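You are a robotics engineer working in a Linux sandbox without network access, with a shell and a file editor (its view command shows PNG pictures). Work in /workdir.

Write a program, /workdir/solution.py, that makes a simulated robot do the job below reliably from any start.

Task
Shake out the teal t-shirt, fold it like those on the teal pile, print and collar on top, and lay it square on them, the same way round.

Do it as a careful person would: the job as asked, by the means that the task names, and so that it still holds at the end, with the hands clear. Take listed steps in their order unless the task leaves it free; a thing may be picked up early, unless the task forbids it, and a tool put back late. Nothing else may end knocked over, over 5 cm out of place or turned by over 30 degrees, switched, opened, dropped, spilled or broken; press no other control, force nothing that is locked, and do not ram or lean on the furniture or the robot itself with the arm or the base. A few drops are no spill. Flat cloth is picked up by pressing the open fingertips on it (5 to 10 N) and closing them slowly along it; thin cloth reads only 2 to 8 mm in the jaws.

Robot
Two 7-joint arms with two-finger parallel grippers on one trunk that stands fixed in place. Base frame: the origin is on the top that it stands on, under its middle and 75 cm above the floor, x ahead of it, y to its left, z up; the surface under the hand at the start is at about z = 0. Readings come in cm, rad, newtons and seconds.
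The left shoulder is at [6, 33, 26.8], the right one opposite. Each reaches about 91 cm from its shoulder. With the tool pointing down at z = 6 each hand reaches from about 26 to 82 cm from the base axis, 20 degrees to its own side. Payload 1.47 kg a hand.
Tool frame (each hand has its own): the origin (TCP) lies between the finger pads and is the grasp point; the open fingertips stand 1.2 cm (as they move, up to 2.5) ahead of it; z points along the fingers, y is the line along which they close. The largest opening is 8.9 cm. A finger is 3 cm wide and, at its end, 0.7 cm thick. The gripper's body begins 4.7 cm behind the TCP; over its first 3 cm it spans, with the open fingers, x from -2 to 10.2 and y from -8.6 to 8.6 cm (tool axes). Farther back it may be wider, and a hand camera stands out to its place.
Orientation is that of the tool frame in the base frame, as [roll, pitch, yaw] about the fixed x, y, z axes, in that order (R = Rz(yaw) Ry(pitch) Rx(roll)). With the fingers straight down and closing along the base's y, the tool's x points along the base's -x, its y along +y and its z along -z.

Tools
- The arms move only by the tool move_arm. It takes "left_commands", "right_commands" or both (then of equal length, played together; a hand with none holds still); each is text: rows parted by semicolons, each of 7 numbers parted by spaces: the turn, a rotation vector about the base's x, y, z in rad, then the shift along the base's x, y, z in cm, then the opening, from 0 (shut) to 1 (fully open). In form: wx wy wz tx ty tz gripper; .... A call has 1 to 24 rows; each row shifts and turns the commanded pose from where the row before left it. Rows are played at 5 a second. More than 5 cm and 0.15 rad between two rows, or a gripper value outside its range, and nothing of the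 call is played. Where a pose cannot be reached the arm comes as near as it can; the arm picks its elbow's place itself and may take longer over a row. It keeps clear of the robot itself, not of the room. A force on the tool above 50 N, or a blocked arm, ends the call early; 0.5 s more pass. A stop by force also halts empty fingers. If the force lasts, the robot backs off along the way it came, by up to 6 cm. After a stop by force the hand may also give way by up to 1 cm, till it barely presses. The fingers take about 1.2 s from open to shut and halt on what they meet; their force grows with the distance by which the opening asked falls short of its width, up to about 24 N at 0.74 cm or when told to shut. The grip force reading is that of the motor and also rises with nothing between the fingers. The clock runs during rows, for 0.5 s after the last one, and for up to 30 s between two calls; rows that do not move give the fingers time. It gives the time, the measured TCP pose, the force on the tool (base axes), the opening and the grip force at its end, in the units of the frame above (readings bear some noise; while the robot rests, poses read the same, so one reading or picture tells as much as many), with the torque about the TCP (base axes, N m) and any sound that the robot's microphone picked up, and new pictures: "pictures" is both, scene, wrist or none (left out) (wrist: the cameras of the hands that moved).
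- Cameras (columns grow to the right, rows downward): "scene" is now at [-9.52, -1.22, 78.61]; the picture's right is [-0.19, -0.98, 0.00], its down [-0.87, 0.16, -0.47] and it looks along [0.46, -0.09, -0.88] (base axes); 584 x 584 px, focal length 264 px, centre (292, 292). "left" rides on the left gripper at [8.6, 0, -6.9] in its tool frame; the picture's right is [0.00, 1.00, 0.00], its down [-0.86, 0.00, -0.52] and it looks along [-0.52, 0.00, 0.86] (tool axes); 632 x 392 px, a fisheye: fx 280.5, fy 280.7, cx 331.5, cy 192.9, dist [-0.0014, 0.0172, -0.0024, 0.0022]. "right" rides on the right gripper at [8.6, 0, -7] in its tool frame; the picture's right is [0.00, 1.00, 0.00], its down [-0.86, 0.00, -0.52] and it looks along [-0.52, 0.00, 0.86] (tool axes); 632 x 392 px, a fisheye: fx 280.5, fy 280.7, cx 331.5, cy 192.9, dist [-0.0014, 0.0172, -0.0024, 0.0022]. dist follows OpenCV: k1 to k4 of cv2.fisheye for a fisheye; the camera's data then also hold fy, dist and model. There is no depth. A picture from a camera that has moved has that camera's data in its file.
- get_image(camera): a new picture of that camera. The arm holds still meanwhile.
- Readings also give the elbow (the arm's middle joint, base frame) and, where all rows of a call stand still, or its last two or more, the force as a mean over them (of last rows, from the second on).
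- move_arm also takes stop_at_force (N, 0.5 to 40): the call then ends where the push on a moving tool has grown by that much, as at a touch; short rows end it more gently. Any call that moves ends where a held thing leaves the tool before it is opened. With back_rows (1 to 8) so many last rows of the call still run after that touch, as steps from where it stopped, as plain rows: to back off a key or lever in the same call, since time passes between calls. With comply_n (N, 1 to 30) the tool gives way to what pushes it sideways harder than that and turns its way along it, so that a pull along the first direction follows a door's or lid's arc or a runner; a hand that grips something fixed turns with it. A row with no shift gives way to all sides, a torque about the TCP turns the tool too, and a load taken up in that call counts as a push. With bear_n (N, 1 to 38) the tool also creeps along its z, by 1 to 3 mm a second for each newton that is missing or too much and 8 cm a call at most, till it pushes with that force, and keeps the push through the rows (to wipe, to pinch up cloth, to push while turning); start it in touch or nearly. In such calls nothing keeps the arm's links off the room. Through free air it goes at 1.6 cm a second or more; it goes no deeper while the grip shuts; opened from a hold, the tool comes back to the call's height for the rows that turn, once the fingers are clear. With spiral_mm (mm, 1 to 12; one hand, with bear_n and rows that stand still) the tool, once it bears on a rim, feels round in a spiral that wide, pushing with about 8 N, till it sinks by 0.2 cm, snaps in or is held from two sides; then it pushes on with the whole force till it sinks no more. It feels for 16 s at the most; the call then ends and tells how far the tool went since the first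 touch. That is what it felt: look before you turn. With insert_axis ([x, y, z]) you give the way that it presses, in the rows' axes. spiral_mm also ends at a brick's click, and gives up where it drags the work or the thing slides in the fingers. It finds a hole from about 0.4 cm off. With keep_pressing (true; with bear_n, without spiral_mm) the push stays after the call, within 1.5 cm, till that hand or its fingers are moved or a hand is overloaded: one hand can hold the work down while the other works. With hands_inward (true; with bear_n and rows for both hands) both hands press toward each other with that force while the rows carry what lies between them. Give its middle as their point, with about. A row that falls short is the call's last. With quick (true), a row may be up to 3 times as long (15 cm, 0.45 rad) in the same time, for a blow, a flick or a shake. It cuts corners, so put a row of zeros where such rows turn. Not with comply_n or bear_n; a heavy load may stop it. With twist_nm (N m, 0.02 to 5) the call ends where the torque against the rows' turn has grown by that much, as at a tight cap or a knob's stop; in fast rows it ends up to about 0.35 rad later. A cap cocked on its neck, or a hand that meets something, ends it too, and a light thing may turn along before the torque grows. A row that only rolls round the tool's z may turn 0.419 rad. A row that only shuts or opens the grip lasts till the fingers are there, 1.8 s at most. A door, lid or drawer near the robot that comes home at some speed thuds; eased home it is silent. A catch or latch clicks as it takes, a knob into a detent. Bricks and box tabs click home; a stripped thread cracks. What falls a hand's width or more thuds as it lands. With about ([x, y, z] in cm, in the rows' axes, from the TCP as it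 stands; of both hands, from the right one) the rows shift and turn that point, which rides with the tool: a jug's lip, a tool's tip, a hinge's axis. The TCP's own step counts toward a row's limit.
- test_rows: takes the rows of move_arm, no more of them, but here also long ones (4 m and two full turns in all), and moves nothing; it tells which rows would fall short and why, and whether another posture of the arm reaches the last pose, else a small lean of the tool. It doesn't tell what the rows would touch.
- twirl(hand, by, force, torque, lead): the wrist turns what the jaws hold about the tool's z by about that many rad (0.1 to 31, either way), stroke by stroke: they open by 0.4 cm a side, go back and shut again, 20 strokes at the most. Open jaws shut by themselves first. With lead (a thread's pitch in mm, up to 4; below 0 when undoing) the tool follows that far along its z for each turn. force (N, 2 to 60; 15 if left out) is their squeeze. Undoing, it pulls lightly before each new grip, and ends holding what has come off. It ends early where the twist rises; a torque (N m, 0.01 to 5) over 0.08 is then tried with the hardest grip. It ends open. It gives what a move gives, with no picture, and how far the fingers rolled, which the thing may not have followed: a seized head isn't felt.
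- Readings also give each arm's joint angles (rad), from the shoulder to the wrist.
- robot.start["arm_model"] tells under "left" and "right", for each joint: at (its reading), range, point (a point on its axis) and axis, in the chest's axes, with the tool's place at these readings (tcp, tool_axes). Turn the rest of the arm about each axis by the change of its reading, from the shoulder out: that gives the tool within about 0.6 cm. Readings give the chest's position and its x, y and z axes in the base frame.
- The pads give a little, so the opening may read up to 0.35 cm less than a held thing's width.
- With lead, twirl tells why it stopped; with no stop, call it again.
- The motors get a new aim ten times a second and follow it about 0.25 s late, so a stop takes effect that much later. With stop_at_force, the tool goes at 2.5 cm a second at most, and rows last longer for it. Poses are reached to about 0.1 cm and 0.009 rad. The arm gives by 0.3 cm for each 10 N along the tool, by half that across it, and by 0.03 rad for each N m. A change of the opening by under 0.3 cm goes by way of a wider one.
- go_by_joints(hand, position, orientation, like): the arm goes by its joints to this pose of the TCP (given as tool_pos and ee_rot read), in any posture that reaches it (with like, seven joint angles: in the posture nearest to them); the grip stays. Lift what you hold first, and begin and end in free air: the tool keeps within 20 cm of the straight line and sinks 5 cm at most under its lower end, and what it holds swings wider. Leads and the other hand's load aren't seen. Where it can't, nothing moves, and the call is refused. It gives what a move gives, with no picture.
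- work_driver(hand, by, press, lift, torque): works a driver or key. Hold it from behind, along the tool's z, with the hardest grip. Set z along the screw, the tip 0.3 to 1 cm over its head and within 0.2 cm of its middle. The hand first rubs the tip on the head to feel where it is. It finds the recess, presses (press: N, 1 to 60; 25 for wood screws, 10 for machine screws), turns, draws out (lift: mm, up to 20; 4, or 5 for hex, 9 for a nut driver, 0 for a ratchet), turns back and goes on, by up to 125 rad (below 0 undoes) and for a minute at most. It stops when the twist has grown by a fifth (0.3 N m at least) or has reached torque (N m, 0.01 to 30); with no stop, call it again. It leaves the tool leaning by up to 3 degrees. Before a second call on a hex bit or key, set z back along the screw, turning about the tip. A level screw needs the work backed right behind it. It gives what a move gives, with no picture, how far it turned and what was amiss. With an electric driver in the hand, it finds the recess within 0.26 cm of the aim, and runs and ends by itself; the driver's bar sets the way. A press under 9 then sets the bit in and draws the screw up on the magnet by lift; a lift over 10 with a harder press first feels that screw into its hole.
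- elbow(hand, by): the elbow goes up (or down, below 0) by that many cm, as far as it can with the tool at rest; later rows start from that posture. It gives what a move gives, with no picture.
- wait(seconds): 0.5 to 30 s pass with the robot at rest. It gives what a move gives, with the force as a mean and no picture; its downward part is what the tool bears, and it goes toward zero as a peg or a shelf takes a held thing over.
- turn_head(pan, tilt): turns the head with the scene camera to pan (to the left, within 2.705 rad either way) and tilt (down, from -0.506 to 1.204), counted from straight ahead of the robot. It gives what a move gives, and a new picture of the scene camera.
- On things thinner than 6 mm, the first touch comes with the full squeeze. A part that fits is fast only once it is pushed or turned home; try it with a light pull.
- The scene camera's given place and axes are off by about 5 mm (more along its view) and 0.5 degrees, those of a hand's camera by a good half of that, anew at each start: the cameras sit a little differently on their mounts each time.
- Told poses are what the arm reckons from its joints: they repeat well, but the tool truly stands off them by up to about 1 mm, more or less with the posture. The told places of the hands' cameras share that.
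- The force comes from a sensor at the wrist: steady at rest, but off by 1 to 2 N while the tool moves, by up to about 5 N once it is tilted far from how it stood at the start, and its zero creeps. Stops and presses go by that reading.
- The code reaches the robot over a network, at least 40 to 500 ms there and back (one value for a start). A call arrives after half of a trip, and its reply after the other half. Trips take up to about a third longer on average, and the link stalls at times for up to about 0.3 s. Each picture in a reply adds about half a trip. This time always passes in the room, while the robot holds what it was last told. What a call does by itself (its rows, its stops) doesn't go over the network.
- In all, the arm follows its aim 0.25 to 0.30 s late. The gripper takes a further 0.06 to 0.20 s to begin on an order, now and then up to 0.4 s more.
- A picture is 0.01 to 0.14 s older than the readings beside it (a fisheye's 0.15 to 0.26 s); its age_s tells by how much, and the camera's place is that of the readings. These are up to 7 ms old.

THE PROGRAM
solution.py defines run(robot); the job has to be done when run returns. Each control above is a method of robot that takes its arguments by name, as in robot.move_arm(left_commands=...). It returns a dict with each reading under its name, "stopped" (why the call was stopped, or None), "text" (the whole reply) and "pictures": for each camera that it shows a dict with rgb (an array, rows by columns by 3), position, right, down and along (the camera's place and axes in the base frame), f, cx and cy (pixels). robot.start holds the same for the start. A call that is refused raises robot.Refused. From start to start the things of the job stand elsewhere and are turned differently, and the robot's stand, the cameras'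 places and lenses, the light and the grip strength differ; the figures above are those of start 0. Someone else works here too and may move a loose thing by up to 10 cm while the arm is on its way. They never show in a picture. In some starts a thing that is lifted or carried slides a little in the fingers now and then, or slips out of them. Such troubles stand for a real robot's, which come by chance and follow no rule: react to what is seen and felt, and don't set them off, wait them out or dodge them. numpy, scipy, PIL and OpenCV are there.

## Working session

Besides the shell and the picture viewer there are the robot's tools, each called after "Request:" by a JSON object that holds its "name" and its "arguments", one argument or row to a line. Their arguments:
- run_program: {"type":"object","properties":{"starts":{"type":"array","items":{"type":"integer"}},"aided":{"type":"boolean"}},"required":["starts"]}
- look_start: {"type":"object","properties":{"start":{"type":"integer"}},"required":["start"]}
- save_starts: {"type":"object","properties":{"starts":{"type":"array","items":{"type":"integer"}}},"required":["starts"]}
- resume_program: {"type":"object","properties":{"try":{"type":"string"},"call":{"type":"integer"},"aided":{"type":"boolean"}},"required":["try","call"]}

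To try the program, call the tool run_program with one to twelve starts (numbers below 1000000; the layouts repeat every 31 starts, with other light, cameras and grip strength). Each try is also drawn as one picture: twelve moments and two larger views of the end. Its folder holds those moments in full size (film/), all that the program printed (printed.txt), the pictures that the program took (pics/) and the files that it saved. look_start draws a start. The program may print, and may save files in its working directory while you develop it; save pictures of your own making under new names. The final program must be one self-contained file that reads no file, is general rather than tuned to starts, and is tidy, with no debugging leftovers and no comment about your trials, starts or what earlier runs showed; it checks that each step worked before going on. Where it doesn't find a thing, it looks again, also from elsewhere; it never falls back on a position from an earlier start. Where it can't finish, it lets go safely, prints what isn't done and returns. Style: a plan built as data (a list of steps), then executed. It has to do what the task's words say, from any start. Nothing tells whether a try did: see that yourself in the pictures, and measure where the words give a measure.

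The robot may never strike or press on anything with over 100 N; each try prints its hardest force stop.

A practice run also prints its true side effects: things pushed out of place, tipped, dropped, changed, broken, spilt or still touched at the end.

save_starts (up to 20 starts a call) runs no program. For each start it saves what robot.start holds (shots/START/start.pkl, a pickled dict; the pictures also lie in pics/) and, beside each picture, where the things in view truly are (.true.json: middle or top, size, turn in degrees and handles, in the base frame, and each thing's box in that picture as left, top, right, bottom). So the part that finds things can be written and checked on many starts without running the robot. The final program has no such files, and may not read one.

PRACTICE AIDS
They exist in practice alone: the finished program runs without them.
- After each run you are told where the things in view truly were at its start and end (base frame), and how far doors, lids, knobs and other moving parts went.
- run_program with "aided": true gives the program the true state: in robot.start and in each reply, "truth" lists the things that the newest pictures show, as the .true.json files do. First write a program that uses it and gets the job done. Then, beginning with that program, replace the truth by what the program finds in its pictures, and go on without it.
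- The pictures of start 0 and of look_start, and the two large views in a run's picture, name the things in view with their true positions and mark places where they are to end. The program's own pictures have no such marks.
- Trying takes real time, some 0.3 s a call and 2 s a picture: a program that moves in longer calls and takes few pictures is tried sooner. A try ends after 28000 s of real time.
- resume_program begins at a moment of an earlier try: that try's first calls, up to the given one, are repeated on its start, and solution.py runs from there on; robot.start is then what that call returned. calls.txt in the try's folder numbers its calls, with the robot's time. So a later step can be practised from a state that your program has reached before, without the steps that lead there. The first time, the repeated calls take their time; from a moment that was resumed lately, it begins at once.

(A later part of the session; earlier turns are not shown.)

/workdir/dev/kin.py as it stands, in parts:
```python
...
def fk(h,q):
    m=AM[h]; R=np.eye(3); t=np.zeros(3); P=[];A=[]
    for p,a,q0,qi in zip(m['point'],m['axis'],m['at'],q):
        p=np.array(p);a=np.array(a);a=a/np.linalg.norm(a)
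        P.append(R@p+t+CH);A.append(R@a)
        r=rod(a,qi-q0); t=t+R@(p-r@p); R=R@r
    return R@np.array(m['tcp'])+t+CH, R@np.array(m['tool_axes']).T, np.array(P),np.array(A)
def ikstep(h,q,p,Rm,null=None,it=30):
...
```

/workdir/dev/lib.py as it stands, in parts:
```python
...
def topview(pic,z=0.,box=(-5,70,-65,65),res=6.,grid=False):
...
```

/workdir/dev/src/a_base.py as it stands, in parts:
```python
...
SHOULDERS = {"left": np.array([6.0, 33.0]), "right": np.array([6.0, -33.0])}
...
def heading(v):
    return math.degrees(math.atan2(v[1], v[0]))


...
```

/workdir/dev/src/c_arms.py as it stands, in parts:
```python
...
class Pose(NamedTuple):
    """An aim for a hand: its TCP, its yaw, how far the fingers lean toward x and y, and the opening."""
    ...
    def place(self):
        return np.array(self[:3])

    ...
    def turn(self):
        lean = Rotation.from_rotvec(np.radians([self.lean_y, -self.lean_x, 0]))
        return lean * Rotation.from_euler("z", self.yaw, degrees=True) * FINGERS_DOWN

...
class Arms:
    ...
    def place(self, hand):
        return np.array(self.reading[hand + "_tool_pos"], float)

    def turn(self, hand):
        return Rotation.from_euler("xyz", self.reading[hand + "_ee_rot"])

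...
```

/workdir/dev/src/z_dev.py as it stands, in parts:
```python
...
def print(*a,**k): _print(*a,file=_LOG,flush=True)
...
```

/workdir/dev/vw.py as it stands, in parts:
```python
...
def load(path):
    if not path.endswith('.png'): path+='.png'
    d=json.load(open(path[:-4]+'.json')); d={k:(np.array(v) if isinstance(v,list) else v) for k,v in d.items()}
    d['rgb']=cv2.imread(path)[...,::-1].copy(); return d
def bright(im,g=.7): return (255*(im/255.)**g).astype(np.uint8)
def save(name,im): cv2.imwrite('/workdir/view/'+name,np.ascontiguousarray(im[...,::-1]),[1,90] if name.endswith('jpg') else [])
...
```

```bash
cd /workdir; python3 - <<'E'
import pickle,json
for s in (0,31,1,32,2,64,3,96,8,1000):
    p=pickle.load(open(f'shots/{s}/start.pkl','rb')); t=json.load(open(f'shots/{s}/pics/000_scene.true.json'))['things']
    print(s,s%31,p['right_tool_pos'],p['left_tool_pos'],[(x['name'][:6],x['centre']) for x in t[:2]])
E
ls runs/011_start5; head -c 1500 runs/011_start5/printed.txt; cat runs/011_start5/calls.txt | cut -c1-150 | head -30; cat runs/013_start5/calls.txt | cut -c1-150 | head -14
```

```text
0 0 [36.6, -13.98, 30.55] [46.7, 21.37, 28.32] [('teal t', [28.2, -5.0, 2.1]), ('folded', [36.6, 41.4, 2.9])]
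31 0 [35.98, -15.37, 31.41] [43.71, 15.24, 25.64] [('teal t', [28.2, -5.0, 2.1]), ('folded', [36.7, 41.4, 2.9])]
1 1 [37.52, -11.26, 31.84] [33.99, 19.45, 35.62] [('teal t', [29.8, -4.7, 2.1]), ('folded', [36.6, 41.4, 2.9])]
32 1 [36.52, -14.02, 32.05] [41.3, 20.86, 26.47] [('teal t', [29.8, -4.7, 2.1]), ('folded', [36.7, 41.4, 2.9])]
2 2 [41.3, -20.85, 27.92] [35.18, 17.18, 34.58] [('teal t', [31.5, -2.5, 2.1]), ('folded', [36.7, 41.4, 2.9])]
64 2 [37.48, -11.35, 34.17] [35.0, 17.51, 34.44] [('teal t', [31.5, -2.5, 2.1]), ('folded', [36.7, 41.4, 2.9])]
3 3 [39.84, -23.53, 29.27] [43.71, 15.3, 28.93] [('teal t', [31.1, -9.8, 2.1]), ('folded', [36.7, 36.4, 2.9])]
96 3 [41.81, -19.93, 28.56] [43.21, 16.51, 27.31] [('teal t', [31.1, -9.8, 2.1]), ('folded', [36.7, 36.4, 2.9])]
8 8 [47.47, -46.85, 28.83] [39.02, 3.28, 31.52] [('teal t', [32.7, -13.0, 2.1]), ('circui', [26.9, -61.5, 4.0])]
1000 8 [37.96, -26.49, 31.34] [38.24, 8.41, 28.51] [('teal t', [32.7, -13.0, 2.1]), ('folded', [36.7, 31.4, 2.9])]
calls.txt
film
film.png
log.txt
pics
printed.txt
solution.py
1 2.5 s go_by_joints
2 8.0 s go_by_joints
3 8.2 s get_image
4 8.5 s get_image
5 10.5 s move_arm
6 13.2 s move_arm
7 18.3 s move_arm
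8 21.0 s move_arm
9 26.0 s move_arm
10 27.5 s move_arm
11 30.0 s move_arm
12 33.1 s move_arm
13 36.2 s move_arm
14 39.9 s move_arm
15 42.9 s move_arm
16 46.4 s move_arm
17 47.8 s move_arm
18 52.3 s move_arm
19 57.4 s move_arm
20 61.3 s move_arm
21 65.3 s move_arm
22 68.8 s move_arm
23 72.1 s move_arm
24 76.9 s move_arm
25 78.6 s move_arm
26 82.5 s move_arm
1 0.1 s get_image
2 2.8 s go_by_joints
3 8.2 s go_by_joints
4 8.4 s get_image
5 8.7 s get_image
6 10.8 s move_arm
7 10.9 s get_image
8 11.3 s get_image
9 14.6 s move_arm
10 19.6 s move_arm
11 22.1 s move_arm
12 24.1 s move_arm
13 27.9 s move_arm
14 29.4 s move_arm
```

```bash
cd /workdir; ls dev; grep -l -i "arm_model" dev/*.py; cat dev/fake2.py; python3 - <<'E'
import pickle,json
p=pickle.load(open('shots/0/start.pkl','rb'))
print(json.dumps(p['arm_model'])[:1500])
E
cd dev; python3 - <<'E'
from vw import *
fs=sorted(glob.glob('/workdir/runs/013_start5/pics/*_scene.png'))
p=load(fs[-1]); save('v.jpg',bright(topview(p,0.,box=(-20,75,-115,10),res=8.,grid=True),.7))
E
```

```text
cloth
e1.py
e10.py
e2.py
e3.py
e4.py
e5.py
e6.py
e7.py
e8.py
e9.py
fake.py
fake2.py
head.py
kin.py
lib.py
mk.sh
mk2.sh
p1.py
sheet0.py
src
t.py
v1.py
vis.py
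vw.py
dev/kin.py
"""dry run with the pictures of run 011"""
import sys,glob; sys.path.insert(0,'/workdir/dev')
from fake import *; from vw import load
class F2(Fake):
    def __init__(s,n):
        super().__init__(n); s.P={c:[load(f) for f in sorted(glob.glob(f'/workdir/runs/011_start{n}/pics/*_{c}.png'))] for c in('left','right','scene')}
        s.k={'left':[1,2,3,4,5,6,-1],'right':[1,2,3,4,5,6,-1],'scene':[0]}
    def reply(s):
        r=super().reply()
        for h in s.q: r[h+'_width']=max(s.w[h],.7)
        return r
    def get_image(s,camera):
        k=s.k[camera]; r=s.reply(); r['pictures']={camera:s.P[camera][k.pop(0) if len(k)>1 else k[0]]}; return r
    def elbow(s,hand,by): return s.reply()
import runpy
runpy.run_path('/workdir/solution.py')['run'](F2(int(sys.argv[1])))
{"left": {"at": [1.32209, -0.32463, -0.92066, 2.07083, -0.26826, 1.28229, -2.63562], "range": [[-3.05433, 3.05433], [-2.02458, 2.05949], [-3.05433, 3.05433], [-0.05236, 3.15905], [-3.05433, 3.05433], [-1.65806, 3.10669], [-3.05433, 3.05433]], "point": [[6.0, 33.0, 0.0], [6.0, 33.0, 0.0], [3.7, 42.06, 27.77], [8.49, 40.17, 28.79], [40.07, 25.03, 26.19], [40.07, 25.03, 26.19], [46.72, 21.36, 16.49]], "axis": [[0.0, 0.0, -1.0], [0.9692, 0.2461, 0.0], [0.0785, -0.3092, -0.9477], [0.401, 0.8802, -0.2539], [-0.8386, 0.4643, 0.2849], [0.4843, 0.8749, 0.0001], [0.0003, -0.0003, 1.0]], "slides": [false, false, false, false, false, false, false], "tcp": [46.71, 21.36, 1.51], "tool_axes": [[-1.0, -0.0004, 0.0003], [-0.0004, 1.0, 0.0003], [-0.0003, 0.0003, -1.0]]}, "right": {"at": [0.99972, -0.43686, -0.36233, 2.21098, -0.15516, 1.34425, -2.4377], "range": [[-3.05433, 3.05433], [-2.02458, 2.05949], [-3.05433, 3.05433], [-0.05236, 3.15905], [-3.05433, 3.05433], [-1.65806, 3.10669], [-3.05433, 3.05433]],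 "point": [[6.0, -33.0, 0.0], [6.0, -33.0, 0.0], [-0.7, -43.43, 26.55], [3.27, -40.69, 28.63], [30.8, -18.89, 28.42], [30.8, -18.89, 28.42], [36.6, -13.97, 18.72]], "axis": [[0.0, 0.0, 1.0], [-0.8413, 0.5405, 0.0], [-0.2287, -0.356, 0.9061], [-0.6131, 0.7756, 0.15], [0.743, 0.6307, -0.224], [-0.6472, 0.7623, -0.0006], [0.0009, 0.0, -1.0]], "slides": [false, false, false, false, false, false, false], "tcp": [36.61, -13.97, 3.74], "tool_axes": [[-1.0, 0.0, -0.0009], [0.0, 1.0, 0.0], [0.0009, 
```

View /workdir/view/v.jpg

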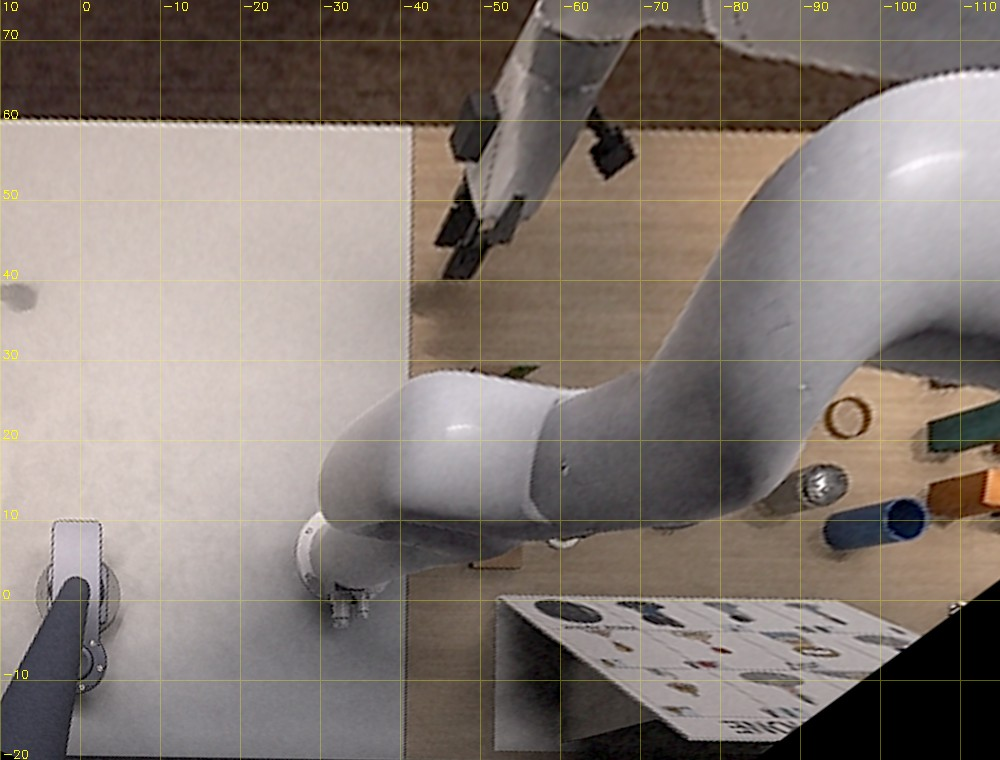

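```bash
cd /workdir; cat dev/kin.py dev/fake.py | cut -c1-220
```

```text
import numpy as np, pickle, math
from scipy.spatial.transform import Rotation as Rot
AM=pickle.load(open('/workdir/shots/0/start.pkl','rb'))['arm_model']
CH=np.array([0,0,26.8])
def rod(a,t):
    K=np.array([[0,-a[2],a[1]],[a[2],0,-a[0]],[-a[1],a[0],0]]); return np.eye(3)+math.sin(t)*K+(1-math.cos(t))*K@K
def fk(h,q):
    m=AM[h]; R=np.eye(3); t=np.zeros(3); P=[];A=[]
    for p,a,q0,qi in zip(m['point'],m['axis'],m['at'],q):
        p=np.array(p);a=np.array(a);a=a/np.linalg.norm(a)
        P.append(R@p+t+CH);A.append(R@a)
        r=rod(a,qi-q0); t=t+R@(p-r@p); R=R@r
    return R@np.array(m['tcp'])+t+CH, R@np.array(m['tool_axes']).T, np.array(P),np.array(A)
def ikstep(h,q,p,Rm,null=None,it=30):
    q=np.array(q,float); rg=np.array(AM[h]['range'])
    for _ in range(it):
        x,R,P,A=fk(h,q)
        e=np.r_[(p-x)/100,Rot.from_matrix(Rm@R.T).as_rotvec()]
        J=np.vstack([np.cross(A,(x-P)/100).T,A.T])
        Ji=J.T@np.linalg.inv(J@J.T+1e-5*np.eye(6))
        d=Ji@e
        if null is not None: d+=(np.eye(7)-Ji@J)@null(q)
        q=np.clip(q+d*min(1,.3/(np.abs(d).max()+1e-9)),rg[:,0],rg[:,1])
        if np.abs(e).max()<1e-4 and (null is None or np.abs(d).max()<1e-3): break
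    x,R,P,A=fk(h,q)
    return q,np.linalg.norm(p-x)
"""dry run: kinematics only, pictures replayed from a given list"""
import sys,pickle,numpy as np
sys.path.insert(0,'/workdir/dev')
from kin import *
class Fake:
    class Refused(Exception): pass
    def __init__(s,start=0,pics=None):
        s.start=pickle.load(open(f'/workdir/shots/{start}/start.pkl','rb')); s.t=0; s.pics=pics
        s.q={h:np.array(s.start[h+'_joint angles']) for h in('left','right')}; s.w={h:8.87 for h in s.q}
    def reply(s):
        r={'time_s':s.t,'stopped':None,'text':'','pictures':s.pics or s.start['pictures']}
        for h in s.q:
            x,R,Pn,A=fk(h,s.q[h]); r[h+'_tool_pos']=x; r[h+'_ee_rot']=Rot.from_matrix(R).as_euler('xyz'); r[h+'_width']=max(s.w[h],.43); r[h+'_force']=np.zeros(3); r[h+'_joint angles']=s.q[h]; r[h+'_elbow']=Pn[3]
        return r
    def move_arm(s,pictures=None,quick=False,**kw):
        for h in s.q:
            if h+'_commands' not in kw: continue
            x,R=fk(h,s.q[h])[:2]; rows=[[float(v) for v in r.split()] for r in kw[h+'_commands'].split(';')]; assert len(rows)<=24
            worst=0;q7=0;q4=0;q6=[9,-9]
            for r in rows:
                k=3 if quick else 1
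                assert np.linalg.norm(r[:3])<=.15*k and np.linalg.norm(r[3:6])<=5*k and 0<=r[6]<=1,r
                x=x+r[3:6]; R=Rot.from_rotvec(r[:3]).as_matrix()@R; s.w[h]=r[6]*8.87
                s.q[h],e=ikstep(h,s.q[h],x,R,null=lambda q:np.array([0,0,-.3*q[2],0,0,0,0]),it=12); worst=max(worst,e); q7=max(q7,abs(s.q[h][6])); q4=max(q4,s.q[h][3])
            if worst>.3 or q7>2.4 or q4>2.95: print(f'   !! {h} short {worst:.1f} q7 {q7:.2f} q4 {q4:.2f}')
        s.t+=.2*len(rows)+.8
        return s.reply()
    def go_by_joints(s,hand,position,orientation,like):
        s.q[hand],e=ikstep(hand,like,np.array(position),Rot.from_euler('xyz',orientation).as_matrix(),null=lambda q:np.array([0,0,-.3*q[2],0,0,0,0])); s.t+=3; return s.reply()
    def get_image(s,camera): return s.reply()
    def turn_head(s,**k): return s.reply()
    def wait(s,seconds): s.t+=seconds; return s.reply()
if __name__=='__main__':
    import runpy
    runpy.run_path('/workdir/solution.py')['run'](Fake(int(sys.argv[1]) if len(sys.argv)>1 else 0))
```

```bash
cd /workdir/dev; cat > /tmp/r.py <<'E'
import sys; sys.path.insert(0,'/workdir/dev')
from kin import *
exec(open('/workdir/dev/src/a_base.py').read()); exec(open('/workdir/dev/src/c_arms.py').read().split('class Arms')[0])
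def path(h,ps):
    side=1 if h=='right' else -1; p=ps[0]; b=heading(p.place[:2]-SHOULDERS[h])
    q=np.array([side*math.radians(b),-.3,0,2.1,0,1.3,side*math.radians(b-p.yaw+180)])
    for a,b in zip(ps,ps[1:]):
        w=0
        for r in np.linspace(a,b,20):
            p=Pose(*r); q,e=ikstep(h,q,p.place,p.turn.as_matrix(),null=lambda q:np.array([0,0,-.3*q[2],0,0,0,0])); w=max(w,e)
        print(h,np.round(b[:6]),'err %.1f'%w,np.round(q,1),'elbow',np.round(fk(h,q)[2][3]))
for lane in (-9.4,-19.4):
  for z,lx,ly in ((80,50,55),(78,45,45),(74,45,40)):
    path('right',[Pose(66,lane-29,22,90,10),Pose(58,lane-20,55,90,45,10),Pose(42,lane+18,z,90,lx,ly),Pose(45,lane-20,42,90,10,10),Pose(47,lane-62,5)]);print()
  path('left',[Pose(66,lane+29,22,90,10),Pose(58,lane+20,55,90,45,-10),Pose(42,-15,78,90,45,-45),Pose(44,lane+30,45,90,10,0),Pose(44,lane+26,8)]);print()
  path('left',[Pose(46,lane+29,53,90,20),Pose(26,lane+38,52,90,-20),Pose(63,lane+38,9,90,0)])
  path('right',[Pose(46,lane-29,53,90,20),Pose(26,lane-34,52,90,-20),Pose(63,lane-34,9,90,0)]); print()
E
python3 /tmp/r.py
```

```text
right [ 58. -29.  55.  90.  45.  10.] err 0.0 [ 0.  -0.3  0.   1.8  0.2  0.9  1.5] elbow [  2. -33.  56.]
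right [42.  9. 80. 90. 50. 55.] err 0.0 [ 0.9 -0.1  0.   1.2 -0.   0.8  2.4] elbow [  8. -31.  56.]
right [ 45. -29.  42.  90.  10.  10.] err 0.0 [-0.  -0.4 -0.   1.9  0.2  1.4  1.6] elbow [ -1. -33.  56.]
right [ 47. -71.   5.  90.   0.   0.] err 0.0 [-0.7  0.5 -0.   1.9  0.   0.8  0.8] elbow [ 20. -46.  49.]

right [ 58. -29.  55.  90.  45.  10.] err 0.0 [ 0.  -0.3  0.   1.8  0.2  0.9  1.5] elbow [  2. -33.  56.]
right [42.  9. 78. 90. 45. 45.] err 0.0 [ 0.9  0.   0.   0.9 -0.1  1.1  2.5] elbow [ 10. -28.  56.]
right [ 45. -29.  42.  90.  10.  10.] err 0.0 [-0.  -0.4 -0.   1.9  0.2  1.4  1.6] elbow [ -1. -33.  56.]
right [ 47. -71.   5.  90.   0.   0.] err 0.0 [-0.7  0.5 -0.   1.9  0.   0.8  0.8] elbow [ 20. -46.  49.]

right [ 58. -29.  55.  90.  45.  10.] err 0.0 [ 0.  -0.3  0.   1.8  0.2  0.9  1.5] elbow [  2. -33.  56.]
right [42.  9. 74. 90. 45. 40.] err 0.0 [ 0.9 -0.   0.   1.1 -0.2  1.   2.5] elbow [  8. -30.  56.]
right [ 45. -29.  42.  90.  10.  10.] err 0.0 [-0.  -0.4 -0.   1.9  0.2  1.4  1.6] elbow [ -1. -33.  56.]
right [ 47. -71.   5.  90.   0.   0.] err 0.0 [-0.7  0.5 -0.   1.9  0.   0.8  0.8] elbow [ 20. -46.  49.]

left [ 58.  11.  55.  90.  45. -10.] err 0.0 [ 0.5 -0.2  0.   1.7 -0.2  0.9 -1. ] elbow [ 6. 33. 57.]
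left [ 42 -15  78  90  45 -45] err 1.1 [ 1.   0.5 -0.1  0.1 -0.1  1.4 -0.7] elbow [17. 17. 49.]
left [44. 21. 45. 90. 10.  0.] err 1.1 [ 0.4 -0.3 -0.   1.8 -0.1  1.5 -1.2] elbow [ 2. 35. 56.]
left [44. 17.  8. 90.  0.  0.] err 0.0 [ 0.4  0.1  0.   2.4 -0.   0.6 -1.2] elbow [13. 30. 56.]

left [ 26.  29.  52.  90. -20.   0.] err 0.0 [ 0.2 -0.4 -0.   1.5  0.1  2.4 -1.4] elbow [ 0. 34. 56.]
left [63. 29.  9. 90.  0.  0.] err 0.0 [ 0.1  0.5 -0.   1.8  0.   0.9 -1.5] elbow [24. 32. 50.]
right [ 26. -43.  52.  90. -20.   0.] err 0.0 [-0.3 -0.3 -0.   1.5 -0.2  2.3  1.2] elbow [  1. -32.  56.]
right [ 63. -43.   9.  90.   0.   0.] err 0.0 [-0.2  0.5  0.   1.7 -0.   0.9  1.4] elbow [ 25. -36.  50.]

right [ 58. -39.  55.  90.  45.  10.] err 0.0 [-0.2 -0.3 -0.   1.8  0.4  1.   1.2] elbow [  3. -32.  56.]
right [42. -1. 80. 90. 50. 55.] err 0.0 [ 0.6 -0.3  0.   1.4  0.2  0.8  2.2] elbow [  3. -35.  56.]
right [ 45. -39.  42.  90.  10.  10.] err 0.0 [-0.3 -0.4 -0.   1.9  0.2  1.5  1.3] elbow [  1. -32.  56.]
right [ 47. -81.   5.  90.   0.   0.] err 0.0 [-0.9  0.8 -0.   1.5  0.   0.9  0.7] elbow [ 22. -51.  44.]

right [ 58. -39.  55.  90.  45.  10.] err 0.0 [-0.2 -0.3 -0.   1.8  0.4  1.   1.2] elbow [  3. -32.  56.]
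right [42. -1. 78. 90. 45. 45.] err 0.0 [ 0.7 -0.2  0.   1.2  0.1  1.1  2.3] elbow [  5. -34.  57.]
right [ 45. -39.  42.  90.  10.  10.] err 0.0 [-0.3 -0.4 -0.   1.9  0.2  1.5  1.3] elbow [  1. -32.  56.]
right [ 47. -81.   5.  90.   0.   0.] err 0.0 [-0.9  0.8 -0.   1.5  0.   0.9  0.7] elbow [ 22. -51.  44.]

right [ 58. -39.  55.  90.  45.  10.] err 0.0 [-0.2 -0.3 -0.   1.8  0.4  1.   1.2] elbow [  3. -32.  56.]
right [42. -1. 74. 90. 45. 40.] err 0.0 [ 0.7 -0.3  0.   1.4  0.   1.   2.3] elbow [  3. -35.  56.]
right [ 45. -39.  42.  90.  10.  10.] err 0.0 [-0.3 -0.4 -0.   1.9  0.2  1.5  1.3] elbow [  1. -32.  56.]
right [ 47. -81.   5.  90.   0.   0.] err 0.0 [-0.9  0.8 -0.   1.5  0.   0.9  0.7] elbow [ 22. -51.  44.]

left [ 58.   1.  55.  90.  45. -10.] err 0.0 [ 0.6  0.   0.   1.4 -0.4  1.  -0.8] elbow [11. 29. 56.]
left [ 42 -15  78  90  45 -45] err 0.5 [ 1.   0.4 -0.1  0.4 -0.1  1.2 -0.6] elbow [14. 20. 52.]
left [44. 11. 45. 90. 10.  0.] err 19.7 [ 0.6  1.3 -0.  -0.1 -0.3  2.9 -1.3] elbow [30. 16. 31.]
left [44.  7.  8. 90.  0.  0.] err 21.3 [ 0.6  2.1  0.  -0.1 -0.1  2.9 -1. ] elbow [25. 19.  8.]

left [ 26.  19.  52.  90. -20.   0.] err 0.0 [ 0.4 -0.3 -0.   1.4  0.2  2.3 -1. ] elbow [ 3. 35. 56.]
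left [63. 19.  9. 90.  0.  0.] err 0.0 [ 0.3  0.5 -0.   1.7  0.   0.9 -1.3] elbow [25. 28. 49.]
right [ 26. -53.  52.  90. -20.   0.] err 0.0 [-0.6 -0.2 -0.   1.4 -0.2  2.3  0.9] elbow [  5. -33.  57.]
right [ 63. -53.   9.  90.   0.   0.] err 0.0 [-0.3  0.6  0.   1.6 -0.   0.9  1.2] elbow [ 26. -40.  48.]
```

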